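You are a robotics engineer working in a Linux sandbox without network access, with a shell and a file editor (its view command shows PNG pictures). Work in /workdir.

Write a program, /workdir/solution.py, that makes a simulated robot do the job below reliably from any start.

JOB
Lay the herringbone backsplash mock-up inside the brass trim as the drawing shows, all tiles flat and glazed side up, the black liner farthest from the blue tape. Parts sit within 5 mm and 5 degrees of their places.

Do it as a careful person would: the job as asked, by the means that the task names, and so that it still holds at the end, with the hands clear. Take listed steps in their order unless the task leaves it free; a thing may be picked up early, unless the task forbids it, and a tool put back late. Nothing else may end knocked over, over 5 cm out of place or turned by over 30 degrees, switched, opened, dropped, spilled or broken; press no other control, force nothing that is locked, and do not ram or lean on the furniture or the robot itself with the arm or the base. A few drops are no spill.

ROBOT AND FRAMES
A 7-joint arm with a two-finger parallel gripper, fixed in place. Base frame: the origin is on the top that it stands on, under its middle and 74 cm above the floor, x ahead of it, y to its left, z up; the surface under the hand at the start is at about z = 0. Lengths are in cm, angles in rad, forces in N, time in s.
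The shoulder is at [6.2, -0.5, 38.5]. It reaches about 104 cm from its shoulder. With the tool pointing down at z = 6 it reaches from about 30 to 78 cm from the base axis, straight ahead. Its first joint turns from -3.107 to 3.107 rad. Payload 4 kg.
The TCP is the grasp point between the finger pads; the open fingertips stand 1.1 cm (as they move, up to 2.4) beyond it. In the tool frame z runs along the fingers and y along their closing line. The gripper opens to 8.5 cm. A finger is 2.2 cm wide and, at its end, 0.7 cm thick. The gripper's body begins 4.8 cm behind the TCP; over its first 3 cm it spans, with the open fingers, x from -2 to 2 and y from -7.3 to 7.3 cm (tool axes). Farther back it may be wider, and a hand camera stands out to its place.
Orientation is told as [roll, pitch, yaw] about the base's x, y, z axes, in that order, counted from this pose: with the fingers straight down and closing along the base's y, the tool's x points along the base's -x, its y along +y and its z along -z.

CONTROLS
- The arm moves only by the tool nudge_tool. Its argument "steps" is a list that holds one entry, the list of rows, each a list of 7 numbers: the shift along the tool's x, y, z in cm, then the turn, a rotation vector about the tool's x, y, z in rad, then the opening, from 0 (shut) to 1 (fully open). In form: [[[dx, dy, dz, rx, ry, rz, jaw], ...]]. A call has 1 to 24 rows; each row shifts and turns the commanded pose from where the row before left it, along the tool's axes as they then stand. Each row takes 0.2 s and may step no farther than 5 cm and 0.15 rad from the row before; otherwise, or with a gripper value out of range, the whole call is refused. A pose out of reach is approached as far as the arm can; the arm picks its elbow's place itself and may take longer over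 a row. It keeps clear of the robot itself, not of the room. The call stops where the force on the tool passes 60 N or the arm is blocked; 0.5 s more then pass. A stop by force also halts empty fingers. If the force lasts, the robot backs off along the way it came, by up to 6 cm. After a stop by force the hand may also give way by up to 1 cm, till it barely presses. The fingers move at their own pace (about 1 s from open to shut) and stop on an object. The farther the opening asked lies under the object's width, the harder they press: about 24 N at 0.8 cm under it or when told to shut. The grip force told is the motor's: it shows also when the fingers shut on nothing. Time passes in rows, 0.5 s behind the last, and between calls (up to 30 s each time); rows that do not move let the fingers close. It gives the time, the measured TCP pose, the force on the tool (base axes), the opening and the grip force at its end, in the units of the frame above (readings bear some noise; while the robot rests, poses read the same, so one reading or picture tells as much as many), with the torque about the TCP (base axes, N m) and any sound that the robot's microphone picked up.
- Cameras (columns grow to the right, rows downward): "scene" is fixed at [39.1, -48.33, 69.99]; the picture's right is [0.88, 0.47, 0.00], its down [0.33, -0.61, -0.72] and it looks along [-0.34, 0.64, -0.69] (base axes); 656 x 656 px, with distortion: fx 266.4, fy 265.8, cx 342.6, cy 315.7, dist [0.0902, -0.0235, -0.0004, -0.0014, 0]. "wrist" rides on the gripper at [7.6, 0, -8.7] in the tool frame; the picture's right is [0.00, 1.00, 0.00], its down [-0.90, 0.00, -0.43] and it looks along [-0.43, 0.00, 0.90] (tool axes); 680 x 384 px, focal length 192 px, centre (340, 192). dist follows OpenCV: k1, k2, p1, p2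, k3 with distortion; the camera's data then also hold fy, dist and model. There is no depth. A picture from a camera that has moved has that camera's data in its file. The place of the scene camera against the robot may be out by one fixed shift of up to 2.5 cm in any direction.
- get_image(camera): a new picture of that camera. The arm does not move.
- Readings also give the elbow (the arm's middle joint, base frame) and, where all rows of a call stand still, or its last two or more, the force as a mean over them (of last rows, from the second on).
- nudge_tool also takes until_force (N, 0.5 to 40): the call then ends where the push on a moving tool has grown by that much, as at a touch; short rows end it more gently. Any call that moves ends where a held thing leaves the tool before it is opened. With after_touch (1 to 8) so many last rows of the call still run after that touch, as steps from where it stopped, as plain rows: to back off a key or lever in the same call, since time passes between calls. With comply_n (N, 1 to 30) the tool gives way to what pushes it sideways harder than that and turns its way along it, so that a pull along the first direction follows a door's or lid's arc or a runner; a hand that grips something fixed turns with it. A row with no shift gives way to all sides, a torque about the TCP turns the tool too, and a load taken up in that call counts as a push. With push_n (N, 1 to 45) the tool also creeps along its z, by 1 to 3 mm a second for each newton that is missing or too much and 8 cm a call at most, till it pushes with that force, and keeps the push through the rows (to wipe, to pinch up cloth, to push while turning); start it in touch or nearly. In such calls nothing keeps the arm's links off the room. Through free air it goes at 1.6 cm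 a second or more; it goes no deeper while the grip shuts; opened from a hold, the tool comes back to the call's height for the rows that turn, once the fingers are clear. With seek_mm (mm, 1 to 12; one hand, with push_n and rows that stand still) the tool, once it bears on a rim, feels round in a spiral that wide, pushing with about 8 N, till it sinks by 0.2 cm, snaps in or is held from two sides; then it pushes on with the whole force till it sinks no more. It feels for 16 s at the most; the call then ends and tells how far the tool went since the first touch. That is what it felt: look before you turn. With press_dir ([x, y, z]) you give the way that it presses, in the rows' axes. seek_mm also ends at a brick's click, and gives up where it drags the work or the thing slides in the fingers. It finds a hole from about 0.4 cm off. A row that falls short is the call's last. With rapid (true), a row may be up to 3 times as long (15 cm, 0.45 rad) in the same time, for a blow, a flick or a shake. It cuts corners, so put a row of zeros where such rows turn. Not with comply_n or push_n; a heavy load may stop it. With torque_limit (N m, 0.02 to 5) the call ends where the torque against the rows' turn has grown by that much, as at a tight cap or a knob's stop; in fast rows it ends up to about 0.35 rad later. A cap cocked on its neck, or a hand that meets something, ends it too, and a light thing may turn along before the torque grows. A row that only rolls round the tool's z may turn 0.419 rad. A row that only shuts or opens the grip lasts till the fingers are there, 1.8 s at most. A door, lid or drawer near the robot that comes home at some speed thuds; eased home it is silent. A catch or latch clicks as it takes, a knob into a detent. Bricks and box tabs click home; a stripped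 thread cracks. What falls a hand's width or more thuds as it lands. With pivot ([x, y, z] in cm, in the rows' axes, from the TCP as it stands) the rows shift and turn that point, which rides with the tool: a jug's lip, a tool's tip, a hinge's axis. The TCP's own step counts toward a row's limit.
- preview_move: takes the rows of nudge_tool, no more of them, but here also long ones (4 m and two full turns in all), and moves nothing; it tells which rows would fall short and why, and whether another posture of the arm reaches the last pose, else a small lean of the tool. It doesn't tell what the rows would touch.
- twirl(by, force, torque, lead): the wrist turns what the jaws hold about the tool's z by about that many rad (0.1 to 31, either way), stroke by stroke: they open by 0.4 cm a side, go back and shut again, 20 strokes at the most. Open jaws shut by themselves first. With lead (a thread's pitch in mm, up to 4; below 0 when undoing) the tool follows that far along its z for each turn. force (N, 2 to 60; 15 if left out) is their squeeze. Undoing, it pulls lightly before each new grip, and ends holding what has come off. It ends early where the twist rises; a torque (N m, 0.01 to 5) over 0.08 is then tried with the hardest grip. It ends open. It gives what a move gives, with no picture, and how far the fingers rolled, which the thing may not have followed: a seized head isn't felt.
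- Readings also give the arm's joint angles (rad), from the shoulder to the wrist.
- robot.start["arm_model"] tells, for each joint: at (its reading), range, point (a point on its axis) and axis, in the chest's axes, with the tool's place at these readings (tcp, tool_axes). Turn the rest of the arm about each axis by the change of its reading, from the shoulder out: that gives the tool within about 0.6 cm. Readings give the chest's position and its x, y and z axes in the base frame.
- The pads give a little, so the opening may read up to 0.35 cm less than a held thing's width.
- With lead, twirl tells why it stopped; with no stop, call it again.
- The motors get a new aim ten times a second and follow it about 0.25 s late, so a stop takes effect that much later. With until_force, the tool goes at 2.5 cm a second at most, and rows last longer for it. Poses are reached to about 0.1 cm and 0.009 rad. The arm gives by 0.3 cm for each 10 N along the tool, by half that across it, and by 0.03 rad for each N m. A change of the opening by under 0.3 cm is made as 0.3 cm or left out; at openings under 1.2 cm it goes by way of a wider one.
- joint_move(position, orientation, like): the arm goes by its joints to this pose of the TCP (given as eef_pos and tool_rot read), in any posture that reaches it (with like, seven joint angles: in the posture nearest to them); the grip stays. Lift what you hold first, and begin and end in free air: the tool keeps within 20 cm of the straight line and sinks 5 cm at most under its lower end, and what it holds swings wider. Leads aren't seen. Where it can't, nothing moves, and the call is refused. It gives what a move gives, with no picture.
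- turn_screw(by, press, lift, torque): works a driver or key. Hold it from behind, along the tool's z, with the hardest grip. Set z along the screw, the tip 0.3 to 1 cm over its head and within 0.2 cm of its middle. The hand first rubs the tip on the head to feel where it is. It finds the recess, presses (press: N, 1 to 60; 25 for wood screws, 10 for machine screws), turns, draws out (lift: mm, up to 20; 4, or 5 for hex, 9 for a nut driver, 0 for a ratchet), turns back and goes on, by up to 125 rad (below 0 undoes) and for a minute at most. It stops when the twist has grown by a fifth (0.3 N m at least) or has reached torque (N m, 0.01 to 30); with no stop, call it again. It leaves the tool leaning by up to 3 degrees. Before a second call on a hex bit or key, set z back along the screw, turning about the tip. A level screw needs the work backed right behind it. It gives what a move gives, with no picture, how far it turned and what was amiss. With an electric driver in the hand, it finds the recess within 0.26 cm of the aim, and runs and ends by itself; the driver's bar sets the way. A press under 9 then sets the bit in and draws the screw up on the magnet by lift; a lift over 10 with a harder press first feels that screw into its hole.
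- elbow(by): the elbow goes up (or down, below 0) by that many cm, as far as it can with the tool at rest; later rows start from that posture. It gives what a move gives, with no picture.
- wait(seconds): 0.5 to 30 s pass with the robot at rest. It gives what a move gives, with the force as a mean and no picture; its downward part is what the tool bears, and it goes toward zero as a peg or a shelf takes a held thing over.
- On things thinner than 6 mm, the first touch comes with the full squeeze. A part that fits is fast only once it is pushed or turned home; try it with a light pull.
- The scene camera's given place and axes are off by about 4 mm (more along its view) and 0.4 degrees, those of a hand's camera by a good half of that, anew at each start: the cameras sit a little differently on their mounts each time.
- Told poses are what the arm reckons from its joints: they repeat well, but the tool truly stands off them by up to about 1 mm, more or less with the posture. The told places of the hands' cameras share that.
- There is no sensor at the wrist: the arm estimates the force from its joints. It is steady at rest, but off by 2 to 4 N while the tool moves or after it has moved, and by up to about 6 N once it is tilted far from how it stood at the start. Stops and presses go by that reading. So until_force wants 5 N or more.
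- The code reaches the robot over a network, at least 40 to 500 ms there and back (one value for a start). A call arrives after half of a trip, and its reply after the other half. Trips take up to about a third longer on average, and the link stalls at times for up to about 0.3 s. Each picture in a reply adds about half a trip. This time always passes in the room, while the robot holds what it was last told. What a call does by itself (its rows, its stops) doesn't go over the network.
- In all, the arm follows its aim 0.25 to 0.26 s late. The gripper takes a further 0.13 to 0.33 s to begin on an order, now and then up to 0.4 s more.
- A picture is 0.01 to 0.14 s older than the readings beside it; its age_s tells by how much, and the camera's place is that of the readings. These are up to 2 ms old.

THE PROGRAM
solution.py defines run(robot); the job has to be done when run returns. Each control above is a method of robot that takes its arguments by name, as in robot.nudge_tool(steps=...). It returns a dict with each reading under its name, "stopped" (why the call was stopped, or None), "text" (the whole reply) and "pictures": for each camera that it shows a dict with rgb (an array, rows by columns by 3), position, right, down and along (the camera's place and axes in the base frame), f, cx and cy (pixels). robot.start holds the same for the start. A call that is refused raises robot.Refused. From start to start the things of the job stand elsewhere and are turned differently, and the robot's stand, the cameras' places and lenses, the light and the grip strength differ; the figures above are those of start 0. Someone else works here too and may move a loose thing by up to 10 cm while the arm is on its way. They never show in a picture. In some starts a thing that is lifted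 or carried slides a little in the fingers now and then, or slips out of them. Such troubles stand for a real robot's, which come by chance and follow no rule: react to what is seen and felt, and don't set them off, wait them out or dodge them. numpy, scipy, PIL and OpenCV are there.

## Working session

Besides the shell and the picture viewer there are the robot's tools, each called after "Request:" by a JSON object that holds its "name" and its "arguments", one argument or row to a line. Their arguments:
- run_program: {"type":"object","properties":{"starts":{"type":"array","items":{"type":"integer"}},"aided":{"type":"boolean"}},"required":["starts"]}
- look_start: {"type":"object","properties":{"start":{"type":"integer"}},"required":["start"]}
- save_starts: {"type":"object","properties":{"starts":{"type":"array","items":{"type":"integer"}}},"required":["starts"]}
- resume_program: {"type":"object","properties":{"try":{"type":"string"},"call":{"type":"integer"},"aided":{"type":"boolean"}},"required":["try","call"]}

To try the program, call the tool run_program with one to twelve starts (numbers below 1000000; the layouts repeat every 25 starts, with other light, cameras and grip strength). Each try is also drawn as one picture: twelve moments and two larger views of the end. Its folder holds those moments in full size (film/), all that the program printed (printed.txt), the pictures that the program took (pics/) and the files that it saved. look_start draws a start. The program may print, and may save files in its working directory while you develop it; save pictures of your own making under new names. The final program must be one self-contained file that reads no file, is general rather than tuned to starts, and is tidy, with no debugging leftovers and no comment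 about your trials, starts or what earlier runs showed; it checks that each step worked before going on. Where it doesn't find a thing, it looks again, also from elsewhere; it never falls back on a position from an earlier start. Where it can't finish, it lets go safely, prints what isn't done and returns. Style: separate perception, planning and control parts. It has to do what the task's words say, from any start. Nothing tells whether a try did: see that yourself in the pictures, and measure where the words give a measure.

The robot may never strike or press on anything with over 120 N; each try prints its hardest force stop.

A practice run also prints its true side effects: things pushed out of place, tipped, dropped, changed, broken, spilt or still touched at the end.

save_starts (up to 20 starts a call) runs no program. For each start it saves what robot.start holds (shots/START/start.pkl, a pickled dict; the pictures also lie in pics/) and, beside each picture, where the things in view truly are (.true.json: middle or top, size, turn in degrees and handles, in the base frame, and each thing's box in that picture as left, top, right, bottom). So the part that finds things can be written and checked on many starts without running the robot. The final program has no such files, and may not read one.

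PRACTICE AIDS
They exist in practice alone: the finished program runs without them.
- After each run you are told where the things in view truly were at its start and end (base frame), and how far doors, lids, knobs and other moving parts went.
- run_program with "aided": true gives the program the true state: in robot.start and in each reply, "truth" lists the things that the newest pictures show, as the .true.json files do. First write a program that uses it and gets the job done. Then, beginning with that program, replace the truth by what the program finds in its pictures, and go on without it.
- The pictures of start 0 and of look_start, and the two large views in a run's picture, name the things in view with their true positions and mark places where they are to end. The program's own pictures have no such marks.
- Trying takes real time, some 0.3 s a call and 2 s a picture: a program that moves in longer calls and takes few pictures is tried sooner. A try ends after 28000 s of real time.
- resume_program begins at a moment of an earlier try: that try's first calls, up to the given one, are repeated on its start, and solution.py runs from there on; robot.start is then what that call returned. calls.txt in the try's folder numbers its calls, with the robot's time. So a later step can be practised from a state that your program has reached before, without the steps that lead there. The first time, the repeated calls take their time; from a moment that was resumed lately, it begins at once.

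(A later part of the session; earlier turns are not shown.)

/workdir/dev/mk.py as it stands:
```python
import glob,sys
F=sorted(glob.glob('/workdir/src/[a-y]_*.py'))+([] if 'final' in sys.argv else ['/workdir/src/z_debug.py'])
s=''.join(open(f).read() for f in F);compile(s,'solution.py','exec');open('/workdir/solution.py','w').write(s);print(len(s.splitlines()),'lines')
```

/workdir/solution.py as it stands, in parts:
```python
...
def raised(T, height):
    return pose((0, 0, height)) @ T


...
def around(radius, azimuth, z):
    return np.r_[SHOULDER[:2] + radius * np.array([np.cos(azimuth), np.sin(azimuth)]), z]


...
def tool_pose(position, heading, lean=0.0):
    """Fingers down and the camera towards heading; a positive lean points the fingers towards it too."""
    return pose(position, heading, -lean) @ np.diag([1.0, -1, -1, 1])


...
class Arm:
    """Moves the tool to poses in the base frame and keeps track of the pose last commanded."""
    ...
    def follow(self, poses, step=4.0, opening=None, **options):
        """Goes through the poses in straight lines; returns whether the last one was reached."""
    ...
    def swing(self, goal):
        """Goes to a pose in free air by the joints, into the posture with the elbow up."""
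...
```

```bash
cd /workdir && cut -c1-170 runs/010_start104/log.txt | grep -v ' pic ' | tail -n +14
```

```text
>travel <22.67 -22.65 17.00|0.0 0.0 32.3> 8.50 17
  #17 nudge t35 16 [22.65, -22.62, 16.96] F [0.0, 7.0, 1.0] o 8.53 j3 0.40 j5 -0.40 j6 0.41 j7 1.93  
>travel <22.67 -22.65 17.00|0.0 0.0 -139.6> 8.50 17
  #19 nudge t41 24 [22.69, -22.67, 17.05] F [0.0, 4.0, -1.0] o 8.53 j3 1.22 j5 -1.00 j6 0.77 j7 -0.26  
  #20 nudge t42 1 [22.66, -22.68, 17.04] F [-1.0, 5.0, -2.0] o 8.53 j3 1.24 j5 -1.02 j6 0.79 j7 -0.36  
=calibrate <22.68 -22.61 1.28|0.0 0.0 -134.9> [-0.05, 0.17, -0.15, 0.33, 0.33, 0.56] 0.99
>take_stock
=part green-long<61.65 -12.05 1.20|0.0 0.0 158.2>
=part green-long<46.61 -5.10 1.20|0.0 0.0 128.7>
=part green-square<53.11 5.48 1.20|0.0 0.0 40.5>
=part green-long<37.56 4.18 1.20|0.0 0.0 134.2>
=part green-square<46.46 24.49 1.20|0.0 0.0 154.4>
=part green-long<28.60 18.85 1.20|0.0 0.0 13.5>
=part white-long<13.40 -47.23 1.20|0.0 0.0 99.8>
=part white-square<-10.01 -45.27 1.20|0.0 0.0 75.0>
=part white-long<2.11 -50.22 1.20|0.0 0.0 132.3>
=part white-long<-23.22 -41.82 1.20|0.0 0.0 24.3>
=part white-square<4.81 -65.33 1.20|0.0 0.0 4.6>
=part white-long<-2.58 -34.08 1.20|0.0 0.0 116.4>
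=part black-liner<36.38 -10.60 2.00|0.0 0.0 138.2>
>feel_board
>travel <22.68 -22.61 4.18|0.0 0.0 -53.6> 0
  #22 nudge t49 15 [22.69, -22.72, 4.07] F [-0.0, 4.0, -0.0] o 0.00 j3 0.59 j5 -1.78 j6 0.48 j7 1.76  
  #23 nudge t52 14 [22.68, -22.67, 3.67] F [-0.0, 4.0, -1.0] o 0.00 j3 0.60 j5 -1.81 j6 0.49 j7 1.79 STOP stopped in row 10: the force on the tool changed by as much as w
  #25 nudge t53 1 [22.73, -22.72, 6.72] F [-1.0, 5.0, 1.0] o 0.00 j3 0.51 j5 -1.63 j6 0.36 j7 1.64  
=board z 1.26
>fill slot green-long<-7.72 -8.54 1.20|0.0 0.0 0.0>
>pick green-long<46.61 -5.10 1.20|0.0 0.0 128.7>
>sight green-long<46.61 -5.10 1.20|0.0 0.0 128.7>
>travel <46.61 -5.10 9.87|0.0 0.0 -51.3> 6.50
  #26 nudge t57 14 [46.63, -5.07, 9.84] F [0.0, 4.0, -1.0] o 6.55 j3 0.75 j5 -0.97 j6 0.67 j7 0.12  
>refresh
=seen 4
=sight green-long<46.60 -5.04 1.20|0.0 0.0 128.8> grip<46.60 -5.04 2.87|0.0 0.0 -51.2> o6.5 True
  #28 nudge t58 3 [46.51, -5.05, 4.83] F [2.0, 6.0, 0.0] o 6.55 j3 0.64 j5 -1.11 j6 0.58 j7 0.24  
  #29 nudge t60 1 [46.52, -5.05, 2.86] F [1.0, 4.0, 1.0] o 6.55 j3 0.59 j5 -1.17 j6 0.53 j7 0.28  
  #30 nudge t62 1 [46.55, -5.1, 2.89] F [1.0, 3.0, 2.0] o 5.12 j3 0.59 j5 -1.17 j6 0.53 j7 0.28  
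=held <-0.02 -0.05 1.68|-0.0 -0.1 -0.0> -0.00
>lay slot green-long<-7.72 -8.54 1.20|0.0 0.0 0.0>
>travel <25.95 -15.74 6.14|0.0 -0.1 45.1>
  #32 nudge t68 24 [25.93, -15.8, 6.14] F [-0.0, 4.0, -1.0] o 5.12 j3 -0.13 j5 -0.52 j6 -0.17 j7 1.99  
>check_load
=register <0.09 -0.04 0.00|0.0 0.0 -0.0>
=held <0.05 -0.06 1.68|-0.0 -1.7 -0.0> on board <-7.32 -2.56 3.19|-0.2 1.4 -179.8>
  #34 nudge t71 12 [25.74, -15.26, 4.26] F [0.0, 6.0, 1.0] o 5.12 j3 -0.21 j5 -0.52 j6 -0.27 j7 2.01  
>check_load
=register <0.15 -0.02 0.00|0.0 0.0 -0.1>
=held <0.11 -0.06 1.62|-0.1 -1.6 -0.0> on board <-7.70 -3.09 1.40|-0.2 0.1 -179.8>
>let_go
  #36 nudge t72 1 [25.73, -15.25, 4.16] F [-0.0, 6.0, -0.0] o 5.96 j3 -0.21 j5 -0.52 j6 -0.28 j7 2.01  
  #37 nudge t74 3 [25.64, -15.36, 10.25] F [0.0, 4.0, -2.0] o 5.96 j3 -0.05 j5 -0.55 j6 -0.00 j7 2.03  
>measure slot green-long<-7.72 -8.54 1.20|0.0 0.0 0.0>
=register <0.07 -0.02 0.00|0.0 0.0 -0.0>
=offset ([0.12, 5.48], <22.62 -22.65 1.26|0.0 0.0 -135.0>, 1.00)
>shove_home slot green-long<-7.72 -8.54 1.20|0.0 0.0 0.0> [0.12, 5.48] <22.62 -22.65 1.26|0.0 0.0 -135.0>
=shove (<28.89 -18.17 3.40|0.0 2.9 -45.0>, <24.59 -13.88 3.40|0.0 2.9 -45.0>, 6.00)
>travel <28.89 -18.17 5.90|0.0 2.9 -45.0> 6.00
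  #39 nudge t78 16 [28.88, -18.21, 5.86] F [0.0, 4.0, 1.0] o 5.96 j3 0.37 j5 -1.30 j6 0.28 j7 1.19  
  #40 nudge t80 1 [28.92, -18.21, 3.41] F [2.0, 4.0, 0.0] o 5.96 j3 0.17 j5 -1.56 j6 0.13 j7 1.45  
  #41 nudge t83 14 [24.7, -13.86, 3.4] F [2.0, 4.0, -1.0] o 5.96 j3 0.47 j5 -2.08 j6 0.44 j7 1.96  
  #42 nudge t85 4 [25.23, -14.36, 9.4] F [1.0, 3.0, 1.0] o 5.96 j3 0.27 j5 -1.38 j6 0.17 j7 1.28  
>measure slot green-long<-7.72 -8.54 1.20|0.0 0.0 0.0>
=register <0.05 -0.14 0.00|0.0 0.0 0.0>
=offset ([-0.0, 0.05], <22.55 -22.55 1.26|0.0 0.0 -134.9>, 0.00)
>fill slot white-square<0.00 -8.54 1.20|0.0 0.0 0.0>
>pick white-square<-10.01 -45.27 1.20|0.0 0.0 75.0>
>sight white-square<-10.01 -45.27 1.20|0.0 0.0 75.0>
>travel <-10.01 -45.27 9.87|0.0 0.0 -105.0> 6.50
  #44 nudge t90 19 [-9.97, -45.38, 9.85] F [0.0, 3.0, -1.0] o 6.55 j3 0.86 j5 -0.97 j6 0.89 j7 0.88  
>refresh
=seen 3
=sight white-square<-9.98 -45.14 1.20|0.0 0.0 75.6> grip<-9.98 -45.14 2.87|0.0 0.0 -104.4> o6.5 True
  #46 nudge t92 2 [-9.93, -45.31, 4.81] F [-1.0, 6.0, 0.0] o 6.55 j3 0.78 j5 -1.05 j6 0.79 j7 0.94  
  #47 nudge t94 1 [-9.93, -45.25, 2.8] F [-2.0, 7.0, -0.0] o 6.55 j3 0.74 j5 -1.09 j6 0.76 j7 0.97  
  #48 nudge t95 1 [-9.94, -45.24, 2.81] F [-2.0, 7.0, 1.0] o 5.12 j3 0.74 j5 -1.08 j6 0.76 j7 0.97  
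=held <0.00 -0.07 1.59|-0.0 0.0 0.1> -0.01
>lay slot white-square<0.00 -8.54 1.20|0.0 0.0 0.0>
>travel <20.39 -21.24 6.05|0.0 0.0 -44.8>
  #50 nudge t100 17 [20.38, -21.33, 6.02] F [0.0, 4.0, -0.0] o 5.12 j3 0.43 j5 -1.98 j6 0.34 j7 2.19  
>check_load
=register <-0.02 0.03 0.00|0.0 0.0 0.0>
=held <-0.05 -0.07 1.61|0.0 0.7 0.1> on board <0.62 -2.63 3.14|0.2 -0.9 90.0>
  #52 nudge t103 12 [20.46, -20.69, 4.16] F [-2.0, 5.0, -2.0] o 5.12 j3 0.47 j5 -2.06 j6 0.42 j7 2.23  
>check_load
=register <-0.02 -0.00 0.00|0.0 0.0 0.0>
=held <-0.03 -0.07 1.58|0.1 0.8 0.1> on board <0.10 -3.01 1.31|0.0 -0.3 90.0>
>let_go
  #54 nudge t105 1 [20.44, -20.69, 4.16] F [-2.0, 5.0, -2.0] o 5.92 j3 0.47 j5 -2.06 j6 0.42 j7 2.23  
  #55 nudge t107 3 [20.48, -20.75, 10.2] F [-2.0, 3.0, -1.0] o 5.92 j3 0.25 j5 -1.36 j6 0.15 j7 1.55  
>measure slot white-square<0.00 -8.54 1.20|0.0 0.0 0.0>
=register <0.00 0.03 0.00|0.0 0.0 -0.0>
=offset ([0.11, 5.53], <22.70 -22.63 1.26|0.0 0.0 -135.0>, 1.00)
>shove_home slot white-square<0.00 -8.54 1.20|0.0 0.0 0.0> [0.11, 5.53] <22.70 -22.63 1.26|0.0 0.0 -135.0>
=shove (<23.58 -23.67 3.85|0.0 2.9 -45.0>, <19.24 -19.34 3.85|0.0 2.9 -45.0>, 2.90)
>travel <23.58 -23.67 6.35|0.0 2.9 -45.0> 2.90
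  #57 nudge t108 4 [23.56, -23.7, 6.35] F [0.0, 5.0, -1.0] o 2.92 j3 0.36 j5 -1.20 j6 0.26 j7 1.33  
  #58 nudge t110 1 [23.47, -23.76, 3.8] F [-1.0, 4.0, -0.0] o 2.92 j3 0.18 j5 -1.42 j6 0.13 j7 1.55  
  #59 nudge t112 14 [22.39, -22.98, 4.04] F [1.0, 4.0, -0.0] o 2.92 j3 -0.28 j5 -1.24 j6 -0.24 j7 1.40 STOP stopped in row 7: the force on the tool changed by as much as 
  #60 nudge t114 4 [22.79, -23.35, 10.02] F [1.0, 5.0, 0.0] o 2.92 j3 0.49 j5 -1.09 j6 0.33 j7 1.25  
>measure slot white-square<0.00 -8.54 1.20|0.0 0.0 0.0>
=register <0.01 -0.08 0.00|0.0 0.0 0.0>
=offset ([0.0, -0.09], <22.62 -22.56 1.26|0.0 0.0 -134.9>, 0.20)
>fill slot white-long<-10.29 -0.82 1.20|0.0 0.0 90.0>
>pick white-long<13.40 -47.23 1.20|0.0 0.0 99.8>
>sight white-long<13.40 -47.23 1.20|0.0 0.0 99.8>
>travel <13.40 -47.23 9.87|0.0 0.0 -80.2> 6.50
  #62 nudge t118 9 [13.53, -47.25, 9.88] F [0.0, 5.0, 1.0] o 6.51 j3 0.81 j5 -0.91 j6 0.84 j7 0.78  
>refresh
=seen 2
=sight white-long<13.41 -47.17 1.20|0.0 0.0 99.8> grip<13.41 -47.17 2.87|0.0 0.0 -80.2> o6.5 True
  #64 nudge t121 3 [13.33, -47.31, 4.87] F [1.0, 5.0, 0.0] o 6.51 j3 0.73 j5 -1.00 j6 0.74 j7 0.84  
  #65 nudge t122 1 [13.33, -47.3, 2.93] F [2.0, 5.0, 5.0] o 6.55 j3 0.70 j5 -1.04 j6 0.72 j7 0.86  
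  #66 nudge t124 1 [12.93, -47.61, 3.42] F [-2.0, 4.0, 12.0] o 3.76 j3 0.72 j5 -1.03 j6 0.72 j7 0.85  
>let_go
  #68 nudge t126 1 [12.93, -47.6, 3.43] F [2.0, 4.0, 0.0] o 5.96 j3 0.72 j5 -1.03 j6 0.72 j7 0.85  
  #69 nudge t127 3 [13.34, -47.28, 8.84] F [1.0, 4.0, -0.0] o 5.96 j3 0.78 j5 -0.93 j6 0.81 j7 0.80  
!pick Setback('the grip missed')
!fill Unfinished('the grip missed')
cpu 7.10
```

```bash
cd /workdir && head -14 runs/010_start104/log.txt | cut -c1-150; python3 dev/mk.py final >/dev/null; cat >> solution.py <<'E'

def run(robot):
    a=Arm(robot);out=[]
    def log(t): out.append('%-12s t%.1f %s %s el%.1f %s'%(t,a.reading['t'],a.reading['eef_pos'],np.round(a.reading['joint angles'],2).tolist(),a.reading['elbow'][2],(a.reading['stopped'] or '')[:40]))
    log('start')
    a.follow([raised(a.aim,39-a.aim[2,3])])
    az=-.93
    P=lambda r,z,tw=0,ln=0,da=0: tool_pose(around(r,az+da,z),az+da+tw,ln)
    a.swing(P(33,38));a.swing(P(33,15));log('swing')
    a.follow([a.aim]*10);log('rest10')
    a.follow([P(33,10)],step=.5);log('down slow')
    a.follow([P(26,10)],step=.5);log('in slow')
    a.follow([P(36,10)],step=4);log('out fast')
    for tw in (.5,1,1.5): a.follow([P(36,10,tw)]);log('tw%.1f'%tw)
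    a.follow([a.aim]*10);log('rest10')
    a.follow([P(36,7,1.5)],step=.3);log('down slow')
    a.reading=robot.elbow(by=20);log('elbow')
    a.follow([P(36,10,1.5)],step=.3);log('up slow')
    a.follow([P(26,10,1.5)],step=.5);log('in slow')
    for tw in (.5,-.5,-1.5): a.follow([P(26,10,tw)]);log('tw%.1f'%tw)
    a.reading=robot.elbow(by=20);log('elbow')
    a.follow([P(26,7,-1.5)],step=.3);log('down slow')
    a.follow([P(33,7,-1.5)],step=.5);log('out slow')
    a.follow([P(33,7,0)]);log('tw0')
    a.swing(P(33,15));log('swing')
    a.follow([P(33,15,0,0,d) for d in np.arange(.1,1,.1)]);log('arc')
    a.follow([P(55,15,0,0,.9)]);log('out')
    a.follow([P(55,15,-1.5,0,.9)]);log('tw')
    a.follow([P(55,15,0,0,.9)]);log('tw')
    a.follow([P(30,15,0,0,.9)]);log('in')
    open('log.txt','w').write('\n'.join(out)+'\n')
E
```

```text
>survey
>look_from_above
  #1 nudge t1 2 [47.88, -25.69, 38.98] F [2.0, 5.0, -2.0] o 8.53 j3 0.50 j5 -0.22 j6 1.38 j7 -2.40  
  #2 joint t9  [28.38, -39.0, 38.01] F [0.0, 3.0, 1.0] o 8.53 j3 0.05 j5 -0.02 j6 0.80 j7 0.02  
  #3 pic 1
  #4 joint t11  [22.44, -28.6, 38.0] F [-1.0, 5.0, 1.0] o 8.53 j3 0.06 j5 -0.01 j6 1.20 j7 0.01  
  #5 pic 2
  #6 joint t15  [38.94, 0.03, 38.0] F [2.0, 4.0, -1.0] o 8.53 j3 -0.04 j5 0.01 j6 1.19 j7 -0.01  
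  #7 pic 3
  #8 joint t17  [51.02, -0.02, 37.97] F [-0.0, 3.0, -0.0] o 8.53 j3 -0.04 j5 0.01 j6 0.79 j7 -0.00  
  #9 pic 4
  #10 joint t21  [28.41, 39.09, 38.0] F [0.0, 5.0, -0.0] o 8.53 j3 -0.07 j5 0.02 j6 0.80 j7 -0.02  
  #11 pic 5
  #12 joint t24  [22.41, 28.57, 38.01] F [-0.0, 4.0, 1.0] o 8.53 j3 -0.08 j5 0.01 j6 1.20 j7 0.00  
```

Request:
{"name": "run_program", "arguments": {
  "starts": [104]
}}

```text
start 104: the program ran to its end; ended at 72 s after 28 calls; force stops 0; side effects: none; picture: runs/011_start104/film.png
truly, at the start (base frame, cm): long tile middle [37.4, 4.1, 0.6], turned -46.0 degrees; long tile middle [28.5, 18.7, 0.6], turned -167.0 degrees; long tile middle [46.5, -5.1, 0.6], turned -51.0 degrees; long tile middle [61.6, -12.0, 0.6], turned -22.0 degrees; long tile middle [-23.3, -41.8, 0.6], turned 24.0 degrees; long tile middle [-2.7, -34.0, 0.6], turned -63.0 degrees; long tile middle [13.3, -47.2, 0.6], turned 100.0 degrees; long tile middle [2.0, -50.2, 0.6], turned 132.0 degrees; square tile middle [53.0, 5.4, 0.6], turned 40.0 degrees; square tile middle [46.4, 24.4, 0.6], turned 155.0 degrees; square tile middle [-10.0, -45.2, 0.6], turned 165.0 degrees; square tile middle [4.8, -65.3, 0.6], turned -176.0 degrees; pencil liner middle [36.4, -10.5, 1.0], turned -42.0 degrees; tile drawing middle [47.4, -38.4, 13.3], turned -139.0 degrees
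truly, at the end (base frame, cm): long tile middle [37.4, 4.1, 0.6], turned -46.0 degrees; long tile middle [28.5, 18.7, 0.6], turned -167.0 degrees; long tile middle [46.5, -5.1, 0.6], turned -51.0 degrees; long tile middle [61.6, -12.0, 0.6], turned -22.0 degrees; long tile middle [-23.3, -41.8, 0.6], turned 24.0 degrees; long tile middle [-2.7, -34.0, 0.6], turned -63.0 degrees; long tile middle [13.3, -47.2, 0.6], turned 100.0 degrees; long tile middle [2.0, -50.2, 0.6], turned 132.0 degrees; square tile middle [53.0, 5.4, 0.6], turned 40.0 degrees; square tile middle [46.4, 24.4, 0.6], turned 155.0 degrees; square tile middle [-10.0, -45.2, 0.6], turned 165.0 degrees; square tile middle [4.8, -65.3, 0.6], turned -176.0 degrees; pencil liner middle [36.4, -10.5, 1.0], turned -42.0 degrees; tile drawing middle [47.4, -38.4, 13.3], turned -139.0 degrees
```

```bash
cd /workdir && cat runs/011_start104/log.txt
```

```text
start        t0.0 [47.9, -25.71, 34.98] [-0.25, 0.5, 0.48, 1.43, -0.24, 1.27, -2.39] el75.3 
swing        t12.0 [25.74, -26.44, 14.98] [-0.92, 0.52, 0.02, 2.22, -0.03, 0.4, 0.04] el74.9 
rest10       t14.7 [25.74, -26.46, 15.0] [-0.92, 0.52, 0.02, 2.22, -0.03, 0.4, 0.04] el75.0 
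down slow    t17.6 [25.75, -26.41, 10.04] [-0.93, 0.66, 0.01, 2.25, -0.04, 0.23, 0.05] el71.6 
in slow      t21.3 [21.48, -20.79, 10.09] [-0.94, 0.63, -0.0, 2.47, -0.04, 0.04, 0.05] el72.5 
out fast     t22.6 [27.51, -28.87, 10.08] [-0.93, 0.69, 0.01, 2.15, -0.04, 0.31, 0.05] el71.0 
tw0.5        t24.1 [27.49, -28.86, 10.1] [-0.99, 0.69, -0.08, 2.15, 0.17, 0.31, 0.34] el71.0 
tw1.0        t25.6 [27.52, -28.85, 10.07] [-1.06, 0.7, -0.18, 2.15, 0.38, 0.32, 0.63] el70.8 
tw1.5        t27.0 [27.49, -28.83, 10.06] [-1.14, 0.72, -0.29, 2.14, 0.57, 0.36, 0.95] el70.3 
rest10       t29.7 [27.49, -28.83, 10.06] [-1.14, 0.72, -0.29, 2.14, 0.57, 0.36, 0.94] el70.3 
down slow    t32.7 [27.5, -28.82, 7.08] [-1.09, 0.79, -0.21, 2.15, 0.61, 0.27, 0.91] el68.3 
elbow        t33.7 [27.49, -28.81, 7.07] [-1.09, 0.79, -0.21, 2.15, 0.61, 0.27, 0.91] el68.3 
up slow      t36.4 [27.5, -28.8, 10.1] [-1.16, 0.72, -0.31, 2.14, 0.61, 0.37, 0.91] el70.3 
in slow      t41.2 [21.65, -20.84, 10.06] [-0.97, 0.64, -0.06, 2.47, 0.7, 0.06, 0.8] el72.4 
tw0.5        t43.5 [21.61, -20.84, 10.07] [-0.94, 0.63, -0.01, 2.47, 0.21, 0.04, 0.3] el72.4 
tw-0.5       t45.8 [21.6, -20.84, 10.04] [-0.92, 0.63, 0.02, 2.47, -0.29, 0.04, -0.2] el72.4 
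tw-1.5       t48.1 [21.65, -20.79, 10.06] [-0.87, 0.63, 0.07, 2.47, -0.79, 0.06, -0.71] el72.4 
elbow        t49.1 [21.61, -20.81, 10.05] [-0.88, 0.63, 0.07, 2.47, -0.79, 0.06, -0.71] el72.4 
down slow    t52.0 [21.58, -20.85, 7.09] [-1.01, 0.75, -0.11, 2.47, -0.78, -0.11, -0.72] el69.2 
out slow     t55.6 [25.9, -26.44, 7.14] [-0.78, 0.76, 0.2, 2.26, -0.76, 0.2, -0.75] el69.0 
tw0          t58.5 [25.9, -26.48, 7.07] [-0.92, 0.75, 0.02, 2.25, -0.06, 0.14, 0.06] el69.2 
swing        t60.2 [25.76, -26.4, 15.05] [-0.93, 0.52, 0.0, 2.23, 0.0, 0.39, 0.0] el75.0 
arc          t62.7 [39.01, -0.99, 14.98] [-0.12, 0.53, -0.12, 2.22, 0.17, 0.4, -0.17] el74.9 
out          t64.5 [61.06, -1.71, 14.96] [-0.1, 0.85, -0.13, 1.44, 0.13, 0.87, -0.1] el66.3 
tw           t67.4 [61.05, -1.73, 14.96] [0.12, 0.85, 0.27, 1.46, -0.27, 0.87, -1.29] el66.2 
tw           t70.3 [61.0, -1.79, 14.98] [-0.11, 0.85, -0.13, 1.44, 0.13, 0.86, -0.1] el66.4 
in           t72.3 [36.01, -0.98, 15.08] [-0.11, 0.49, -0.1, 2.32, 0.15, 0.34, -0.15] el75.6 
```

```bash
cd /workdir && ls -la . src dev && wc -l src/* && cat dev/mk.py && cat src/a_head.py
```

```text
.:
total 96
drwxr-xr-x  9 agent agent  4096 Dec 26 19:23 .
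drwxr-xr-x 22 root  root   4096 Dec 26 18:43 ..
drwxr-xr-x  2 agent agent  4096 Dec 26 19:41 dev
drwxr-xr-x  2 agent agent  4096 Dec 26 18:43 pics
drwxr-xr-x 21 agent agent  4096 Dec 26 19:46 runs
drwxr-xr-x 33 agent agent  4096 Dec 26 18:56 shots
-rw-r--r--  1 agent agent 56278 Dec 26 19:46 solution.py
drwxr-xr-x  2 agent agent  4096 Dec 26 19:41 src
drwxr-xr-x  3 agent agent  4096 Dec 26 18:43 start0
drwxr-xr-x  2 agent agent  4096 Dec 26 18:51 view

dev:
total 92
drwxr-xr-x 2 agent agent 4096 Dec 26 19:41 .
drwxr-xr-x 9 agent agent 4096 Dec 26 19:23 ..
-rw-r--r-- 1 agent agent 2318 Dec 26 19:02 base.py
-rw-r--r-- 1 agent agent 4010 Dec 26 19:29 boards.pkl
-rw-r--r-- 1 agent agent 1944 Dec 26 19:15 cal0.py
-rw-r--r-- 1 agent agent 1536 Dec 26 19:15 cal1.py
-rw-r--r-- 1 agent agent 1355 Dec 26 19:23 chk.py
-rw-r--r-- 1 agent agent 3334 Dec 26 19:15 core.py
-rw-r--r-- 1 agent agent 1257 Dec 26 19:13 g.py
-rw-r--r-- 1 agent agent  858 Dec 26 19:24 lib.py
-rw-r--r-- 1 agent agent  270 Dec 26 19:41 mk.py
-rw-r--r-- 1 agent agent  642 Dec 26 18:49 mont.py
-rw-r--r-- 1 agent agent  740 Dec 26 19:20 mos.py
-rw-r--r-- 1 agent agent  256 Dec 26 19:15 mount0.npy
-rw-r--r-- 1 agent agent  253 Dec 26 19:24 t1.py
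-rw-r--r-- 1 agent agent  366 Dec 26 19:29 t2.py
-rw-r--r-- 1 agent agent  945 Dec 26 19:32 t3.py
-rw-r--r-- 1 agent agent  445 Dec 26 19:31 t4.py
-rw-r--r-- 1 agent agent  991 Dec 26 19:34 t5.py
-rw-r--r-- 1 agent agent 1831 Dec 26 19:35 t6.py
-rw-r--r-- 1 agent agent 1230 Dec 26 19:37 t7.py
-rw-r--r-- 1 agent agent 1182 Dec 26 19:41 t8.py
-rw-r--r-- 1 agent agent 1174 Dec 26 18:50 tr.py

src:
total 80
drwxr-xr-x 2 agent agent  4096 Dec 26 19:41 .
drwxr-xr-x 9 agent agent  4096 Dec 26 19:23 ..
-rw-r--r-- 1 agent agent  5171 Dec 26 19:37 a_head.py
-rw-r--r-- 1 agent agent  6529 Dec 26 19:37 b_view.py
-rw-r--r-- 1 agent agent  7021 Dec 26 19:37 c_fit.py
-rw-r--r-- 1 agent agent  6308 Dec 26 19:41 d_things.py
-rw-r--r-- 1 agent agent 12480 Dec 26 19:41 e_plan.py
-rw-r--r-- 1 agent agent 17245 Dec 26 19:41 f_ctrl.py
-rw-r--r-- 1 agent agent  4061 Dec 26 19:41 z_debug.py
  155 src/a_head.py
  131 src/b_view.py
  144 src/c_fit.py
  121 src/d_things.py
  242 src/e_plan.py
  374 src/f_ctrl.py
   69 src/z_debug.py
 1236 total
import glob,sys
F=sorted(glob.glob('/workdir/src/[a-y]_*.py'))+([] if 'final' in sys.argv else ['/workdir/src/z_debug.py'])
s=''.join(open(f).read() for f in F);compile(s,'solution.py','exec');open('/workdir/solution.py','w').write(s);print(len(s.splitlines()),'lines')
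"""Lays the herringbone mock-up shown on the easel inside the brass trim.

Perception finds the board, the drawing and the loose parts in wrist pictures. Planning
chooses the laying order, the grips and the paths. Control moves the arm and checks each step.
Lengths are in cm, angles in rad; poses are 4 x 4 matrices in the base frame.
"""
import copy
import itertools
from dataclasses import dataclass

import cv2
import numpy as np
from scipy.spatial.transform import Rotation

# Parts: length, width, height. A part's pose sits in the middle of its top, x along its length.
SIZES = {"long": (10.3, 5.1, 1.2), "square": (5.1, 5.1, 1.2), "liner": (25.9, 1.6, 2.0)}
STOCK = {("long", "green"): 4, ("long", "white"): 4, ("square", "green"): 2,
         ("square", "white"): 2, ("liner", "black"): 1}
BEVEL = 0.06

# Board: its pose sits in the middle of its top, x to the right and y away from the blue tape.
BOARD_HALF = np.array([15.25, 13.5])
BOARD_TOP = 1.28
FIELD_HALF = np.array([13.05, 11.3])
TRIM_WIDTH = 0.6
TRIM_HEIGHT = 0.6
COLUMNS, ROWS = 5, 4

# Drawing: its pose sits in the middle of the ochre frame, x to the right and y up the sheet.
FRAME_HALF = np.array([14.6, 12.75])
FRAME_HEIGHT = 14.45
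SHEET_TILT = np.radians(60)
DRAWN_CELL, DRAWN_BOTTOM = 5.62, -12.15
EASEL = (-26.8, -8.4, 0.0), (15.4, 11.1, 26.6)

# Robot.
SHOULDER = np.array([6.0, 0.0, 38.5])
UPPER_ARM, FOREARM, HAND = 42.08, 31.43, 30.95
FULL_OPENING = 8.5
CAMERA = np.array([[0, -0.9027, -0.4303, 7.59], [1, 0, 0, 0], [0, -0.4303, 0.9027, -8.79], [0, 0, 0, 1]])
STAND = [((-9.0, -12.7, 7.0), (12.5, 22.0, 10.0)),
         ((-10.0, -10.0, 0.0), (11.0, 10.0, 7.0)),
         ((1.0, -5.0, 10.0), (11.0, 5.0, 44.0)),
         ((-9.0, 14.0, 10.0), (-3.0, 20.0, 90.0))]


# ----------------------------------------------------------------------------- geometry

def wrap(angle, period=2 * np.pi):
    return (angle + period / 2) % period - period / 2


def pose(position=(0, 0, 0), yaw=0.0, pitch=0.0, roll=0.0):
    T = np.eye(4)
    T[:3, :3] = Rotation.from_euler("xyz", [roll, pitch, yaw]).as_matrix()
    T[:3, 3] = position
    return T


def motion(vector):
    """The pose for a shift and a rotation vector."""
    T = pose(vector[:3])
    T[:3, :3] = Rotation.from_rotvec(vector[3:]).as_matrix()
    return T


def vector_of(T):
    return np.r_[T[:3, 3], Rotation.from_matrix(T[:3, :3]).as_rotvec()]


def between(A, B):
    """B as seen from A."""
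    return np.linalg.inv(A) @ B


def apply(T, points):
    return np.asarray(points, float) @ T[:3, :3].T + T[:3, 3]


def local(T, points):
    return (np.asarray(points, float) - T[:3, 3]) @ T[:3, :3]


def raised(T, height):
    return pose((0, 0, height)) @ T


def yaw_of(T):
    return np.arctan2(T[1, 0], T[0, 0])


def polar(point):
    """Radius and azimuth about the arm's first joint."""
    x, y = point[:2] - SHOULDER[:2]
    return np.hypot(x, y), np.arctan2(y, x)


def around(radius, azimuth, z):
    return np.r_[SHOULDER[:2] + radius * np.array([np.cos(azimuth), np.sin(azimuth)]), z]


def box_points(low, high, step):
    axes = [np.linspace(a, b, int(np.ceil((b - a) / step)) + 1) for a, b in zip(low, high)]
    return np.stack(np.meshgrid(*axes), -1).reshape(-1, 3)


def box_distance(points, low, high):
    """Distance of points from a box, below zero inside it."""
    out = np.maximum(np.subtract(low, points), np.subtract(points, high))
    return np.linalg.norm(np.maximum(out, 0), axis=-1) + np.minimum(out.max(-1), 0)


def fingertip(opening):
    """How far the fingertips stand beyond the TCP."""
    return float(np.interp(opening, [1.7, 3.5, 5.1, 6.4, 8.5], [2.4, 2.3, 2.07, 1.8, 1.1]))


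def gripper_pieces(opening):
    """Corner points of the convex pieces of fingers, linkage and palm in the tool frame."""
    def slab(half_x, y0, y1, z):
        return [(x, y, z) for x in (-half_x, half_x) for y in (y0, y1)]

    z, y = fingertip(opening), opening / 2
    side = [slab(1.1, y, y + 0.7, z) + slab(1.1, y, y + 1.3, z - 3.8),
            slab(1.4, y, y + 1.5, z - 3.8) + slab(1.9, y - 0.3, y + 1.5, z - 4.6) + slab(1.4, y, y + 3, z - 5.2),
            slab(1.9, y - 0.3, y + 3, z - 5.2) + slab(1.9, 0.6, 5.5, -8.5)]
    palm = slab(2, -3, 3, -5) + slab(3.7, -4, 4, -8.3)
    return [np.array(piece) * (1, sign, 1) for piece in side for sign in (-1, 1)] + [np.array(palm)]


@dataclass(eq=False)
class Part:
    kind: str
    colour: str
    pose: np.ndarray

    @property
    def box(self):
        length, width, height = SIZES[self.kind]
        return (-length / 2, -width / 2, -height), (length / 2, width / 2, 0.0)

    @property
    def turns(self):
        """The turns about its upright that leave it looking the same."""
        return [pose(yaw=yaw) for yaw in np.arange(0, 6, np.pi / 2 if self.kind == "square" else np.pi)]

    def points(self, step=30.0):
        return apply(self.pose, box_points(*self.box, step))

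    def distance(self, points):
        """Distance of points from its footprint, below zero inside."""
        return box_distance(local(self.pose, points)[..., :2], *np.array(self.box)[:, :2])

    def at(self, T):
        return Part(self.kind, self.colour, T)
```

```bash
cd /workdir && cat src/b_view.py src/c_fit.py
```

```text
# ----------------------------------------------------------------------------- perception

class View:
    """A wrist picture with its camera's pose and a mask of what is not hidden."""

    def __init__(self, picture, opening, mount=np.eye(4), screens=()):
        self.rgb = picture["rgb"].astype(np.float32)
        self.focal = picture["f"]
        self.centre = np.array([picture["cx"], picture["cy"]]) - 0.5
        self.told = pose(picture["position"])
        axes = np.array([picture["right"], picture["down"], picture["along"]]).T
        self.told[:3, :3] = Rotation.from_matrix(axes).as_matrix()
        self.tool = self.told @ np.linalg.inv(CAMERA)
        self.opening = opening
        self.calibrate(mount, screens)

    def calibrate(self, mount, screens=()):
        """Applies the camera's mounting error and masks the gripper, the stand and the screens."""
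        self.camera = self.told @ mount
        self.hidden = np.zeros(self.rgb.shape[:2], np.uint8)
        for piece in gripper_pieces(self.opening):
            self.hide(apply(self.tool, piece), 5)
        for points in [box_points(low, high, 4) for low, high in STAND] + list(screens):
            self.hide(points, 2)

    def hide(self, points, margin):
        points = points[local(self.camera, points)[:, 2] > 1]
        if len(points):
            hull = cv2.convexHull(self.project(points).round().astype(np.int32))
            cv2.fillConvexPoly(self.hidden, hull, 1)
            cv2.polylines(self.hidden, [hull], True, 1, 2 * margin)

    def without(self, parts):
        """The same view with these parts masked."""
        other = copy.copy(self)
        other.hidden = self.hidden.copy()
        for part in parts:
            other.hide(part.points(3), 1)
        return other

    def project(self, points, camera=None):
        seen = local(self.camera if camera is None else camera, points)
        return seen[..., :2] / np.maximum(seen[..., 2:], 0.01) * self.focal + self.centre

    def sees(self, pixels):
        height, width = self.hidden.shape
        column = np.clip(pixels[..., 0], 0, width - 1).round().astype(int)
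        row = np.clip(pixels[..., 1], 0, height - 1).round().astype(int)
        inside = (column > 2) & (column < width - 3) & (row > 2) & (row < height - 3)
        return inside & (self.hidden[row, column] == 0)

    def sample(self, pixels):
        maps = np.clip(pixels, -9, 9999).astype(np.float32).reshape(-1, pixels.shape[-2], 2)
        colours = cv2.remap(self.rgb, maps, None, cv2.INTER_CUBIC, borderMode=cv2.BORDER_REPLICATE)
        return np.maximum(colours, 0).reshape(*pixels.shape[:-1], 3)

    def colours(self, points):
        """Colours at these points, NaN where hidden or seen at a grazing angle."""
        pixels = self.project(points)
        rays = self.camera[:3, 3] - points
        steep = rays[..., 2] > 0.5 * np.linalg.norm(rays, axis=-1)
        return np.where((steep & self.sees(pixels))[..., None], self.sample(pixels), np.nan)


def tones(rgb):
    """Warmth, greenness and lightness, on a logarithmic scale so that exposure drops out."""
    red, green, blue = np.moveaxis(np.log(rgb + 20), -1, 0)
    return np.stack([red - blue, green - red, (red + green + blue) / 3], -1)


def median_colours(views, points):
    """The median colour of points over all views that see them, NaN where none does."""
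    stack = np.sort([view.colours(points) for view in views], axis=0)
    count = np.isfinite(stack).sum(0, keepdims=True)
    middle = [np.take_along_axis(stack, np.maximum(index, 0), 0)[0] for index in ((count - 1) // 2, count // 2)]
    return (middle[0] + middle[1]) / 2


def find_rectangles(views, centre, half, z, shapes, cell=0.3):
    """Searches a top view for rectangles of the given sizes that stand out on all sides.

    Returns (score, name, pose), best first. A score of 1 is a clear outline all round.
    """
    count = 2 * int(half / cell) + 1
    offsets = (np.arange(count) - count // 2) * cell
    x, y = np.meshgrid(centre[0] + offsets, centre[1] + offsets)
    top = tones(median_colours(views, np.stack([x, y, np.full_like(x, z)], -1))).astype(np.float32)
    middle, size = (count // 2, count // 2), (count, count)
    best = {name: (np.zeros(size, np.float32), np.zeros(size)) for name in shapes}
    for degrees in range(0, 180, 3):
        turn = cv2.getRotationMatrix2D(middle, degrees, 1)
        turned = cv2.warpAffine(top, turn, size, borderValue=(np.nan,) * 3)
        edges = edge_maps(turned)
        for name, shape in shapes.items():
            score = cv2.warpAffine(outline_score(edges, np.array(shape) / 2, cell), turn, size,
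                                   flags=cv2.INTER_LINEAR | cv2.WARP_INVERSE_MAP)
            scores, angles = best[name]
            angles[score > scores] = np.radians(degrees)
            np.maximum(scores, score, out=scores)
    found = []
    for name, (scores, angles) in best.items():
        peaks = (scores > 0.42) & (scores == cv2.dilate(scores, np.ones((9, 9), np.uint8)))
        found += [(float(scores[i, j]), name, pose((x[i, j], y[i, j], z), angles[i, j])) for i, j in np.argwhere(peaks)]
    return sorted(found, key=lambda item: -item[0])


def edge_maps(top):
    """For each outward direction, how much each pixel looks like the edge of a thing on wood."""
    steps = [np.roll(top, -2, 1 - axis) - np.roll(top, 2, 1 - axis) for axis in (0, 1)]
    maps = {}
    for axis, sign in itertools.product((0, 1), (1, -1)):
        across, along = sign * steps[axis], np.abs(steps[1 - axis])
        contrast = np.maximum(across[..., 0] - across[..., 1] - along[..., 0] - along[..., 1], 0)
        contrast += 0.3 * np.maximum(np.abs(across[..., 2]) - along[..., 2], 0)
        maps[axis, sign] = np.nan_to_num(np.tanh(contrast / 0.2), nan=0.4)
    return maps


def outline_score(edges, half, cell):
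    """Halfway between the mean and the weakest of the 5 cm stretches of a rectangle's outline."""
    stretches = []
    for (axis, sign), strength in edges.items():
        count = max(1, round(half[1 - axis] / 2.5))
        length = 2 * half[1 - axis] / count
        strength = cv2.blur(strength, (1, 2 * int(0.4 * length / cell) + 1)[::1 - 2 * axis])
        for along in (np.arange(count) + 0.5) * length - half[1 - axis]:
            shift = np.round(np.array([sign * half[axis], along])[::1 - 2 * axis] / cell).astype(int)
            stretches.append(np.roll(strength, -shift, (1, 0)))
    return (sum(stretches) / len(stretches) + np.minimum.reduce(stretches)) / 2


@dataclass
class Edge:
    """Sample points on a straight edge of a body, in the body's frame."""
    points: np.ndarray
    along: np.ndarray
    outward: np.ndarray


def box_edges(half, eye, top, bottom, spacing=0.5):
    """The four sides of a box as seen from eye: the top edge of each side that faces away,
    and the edge at the height bottom of each that faces the eye (left out if bottom is None)."""
    edges = []
    for axis, sign in itertools.product((0, 1), (1, -1)):
        outward, along = sign * np.eye(3)[axis], np.eye(3)[1 - axis]
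        z = top if eye @ outward < half[axis] else bottom
        if z is not None:
            length = half[1 - axis] - 0.35
            steps = np.linspace(-length, length, max(4, int(2 * length / spacing)))
            edges.append(Edge(outward * half[axis] + steps[:, None] * along + (0, 0, z), along, outward))
    return edges


def trace_edge(view, camera, body, edge, reach, response):
    """Finds the edge in the picture within reach pixels of where the pose body puts it.

    Returns the model points found, their pixels, the normals there, and how many were in view.
    """
    pixels = view.project(apply(body, edge.points), camera)
    tangent = view.project(apply(body, edge.points + 0.05 * edge.along), camera) - pixels
    tangent /= np.linalg.norm(tangent, axis=1, keepdims=True) + 1e-9
    normal = tangent[:, ::-1] * (1, -1)
    outward = view.project(apply(body, edge.points + 0.05 * edge.outward), camera) - pixels
    normal *= np.sign(np.sum(normal * outward, 1, keepdims=True))
    offsets = np.arange(-reach - 1, reach + 1.01, 0.25)
    lines = pixels[:, None, None] + np.arange(-1.5, 2)[:, None, None] * tangent[:, None, None]
    profile = view.sample(lines + offsets[:, None] * normal[:, None, None]).mean(1)
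    strength, offsets = response(profile[:, :-6] - profile[:, 6:]), offsets[4:-4]
    before, peak, after = strength[:, :-2], strength[:, 1:-1], strength[:, 2:]
    merit = peak * (peak >= before) * (peak > after) * np.exp(-0.5 * (offsets / reach) ** 2)
    pick = np.arange(len(pixels)), merit.argmax(1)
    bend = np.minimum(before[pick] - 2 * peak[pick] + after[pick], -1e-6)
    shift = offsets[pick[1]] + 0.25 * np.clip(0.5 * (before[pick] - after[pick]) / bend, -1, 1)
    found = pixels + shift[:, None] * normal
    visible = view.sees(pixels)
    good = visible & view.sees(found) & (merit[pick] > 5)
    return edge.points[good], found[good], normal[good], visible.sum()


def brass_edge(step):
    return step @ (0.5, 0.5, -1.0)


def any_edge(step):
    return np.linalg.norm(step @ np.array([[0.2, 0.2, 0.2], [1.0, -1.0, 0], [0.7, 0, -0.7]]).T, axis=-1)


def fit_edges(views, model, edges_of, response, spread, reaches):
    """Fits parameters to edges. model(parameters) gives the body's pose and the cameras' poses,
    spread how far each parameter is expected to stray from zero.

    Returns the parameters and, for each edge, how many of its points agree and how many are in view.
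    """
    spread = np.asarray(spread, float)
    state, unit = np.zeros(len(spread)), np.eye(len(spread))

    def misses(trial):
        body, cameras = model(trial * spread)
        return [np.sum(normal * (found - views[index].project(apply(body, points), cameras[index])), 1)
                for index, points, found, normal, _ in traces]

    for reach in reaches:
        body, cameras = model(state * spread)
        traces = [(index, *trace_edge(view, camera, body, edge, reach, response))
                  for index, (view, camera) in enumerate(zip(views, cameras))
                  for edge in edges_of(local(body, camera[:3, 3]))]
        miss = np.concatenate(misses(state))
        slope = np.array([(np.concatenate(misses(state + 1e-3 * step)) - miss) / 1e-3 for step in unit]).T
        change = np.zeros(len(spread))
        for scale in np.geomspace(reach, 0.4, 6):
            weighted = slope.T / (1 + ((miss + slope @ change) / scale) ** 2)
            change = -np.linalg.solve(weighted @ slope + unit, weighted @ miss + state)
        state += change
    support = [((np.abs(miss) < 1).sum(), trace[-1]) for miss, trace in zip(misses(state), traces)]
    return state * spread, np.array(support)


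def fit_body(views, body, edges_of, response, spread, reaches):
    """The pose near body that fits the edges best, and the edges' support."""
    cameras = [view.camera for view in views]
    values, support = fit_edges(views, lambda values: (body @ motion(values), cameras),
                                edges_of, response, spread, reaches)
    return body @ motion(values), support


def share(support):
    return support[:, 0].sum() / max(support[:, 1].sum(), 10)


def trim_edges(eye):
    return box_edges(FIELD_HALF + TRIM_WIDTH, eye, TRIM_HEIGHT, 0.0, 0.8)


def board_likeness(views, board):
    """How much the spot looks like an empty brass frame with blue tape on its near side."""
    def warmth(points):
        return tones(median_colours(views, apply(board, points)[None]))[0, :, 0]

    ridge = []
    for edge in box_edges(FIELD_HALF + TRIM_WIDTH / 2, np.zeros(3), 0.4, None):
        across = np.array([warmth(edge.points + shift * edge.outward) for shift in np.arange(-1.5, 1.6, 0.3)])
        profile = np.nan_to_num(across).mean(1)
        ridge.append(profile[3:-3].max() - max(profile[:3].min(), profile[-3:].min()))
    strip = box_points((-5, -BOARD_HALF[1] + 0.3, 0), (5, -BOARD_HALF[1] + 1.3, 0), 0.4)
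    bluest = [np.sort(np.nan_to_num(-warmth(strip * (1, side, 1)), nan=-1))[-20:].mean() for side in (1, -1)]
    return np.clip(np.array(ridge) / 0.25, 0, 1).mean() * np.clip((bluest[0] - bluest[1]) / 0.3, 0, 1)


def find_board(views):
    """The rough pose of the board, or None."""
    spots = find_rectangles(views, (20, 0), 65, BOARD_TOP, {"board": 2 * BOARD_HALF}, 0.4)[:8]
    options = [(score * board_likeness(views, T @ pose(yaw=turn)), T @ pose(yaw=turn))
               for score, _, T in spots for turn in (0, np.pi)]
    likeness, board = max(options, key=lambda option: option[0], default=(0, None))
    return board if likeness > 0.2 else None


def calibrate(views, board):
    """Fits the board's place and the camera's mounting error together to the trim in all views."""
    def model(values):
        mount = motion(values[3:9])
        cameras = [pose(shift) @ view.told @ mount for view, shift in zip(views, values[9:].reshape(-1, 3))]
        return board @ pose((*values[:2], 0), values[2]), cameras

    spread = np.r_[3, 3, 0.2, [0.8] * 3, [0.015] * 3, [0.03] * 3 * len(views)]
    values, support = fit_edges(views, model, trim_edges, brass_edge, spread, (6, 3, 2))
    return model(values)[0], motion(values[3:9]), share(support)


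def register(view, board, parts):
    """The board's pose as this view has it, which takes up the arm's own error at this posture."""
    seen, support = fit_body([view.without(parts)], board, trim_edges, brass_edge, (0.2, 0.2, 0, 0, 0, 0.003), (3, 2))
    return seen if share(support) > 0.5 else board
```

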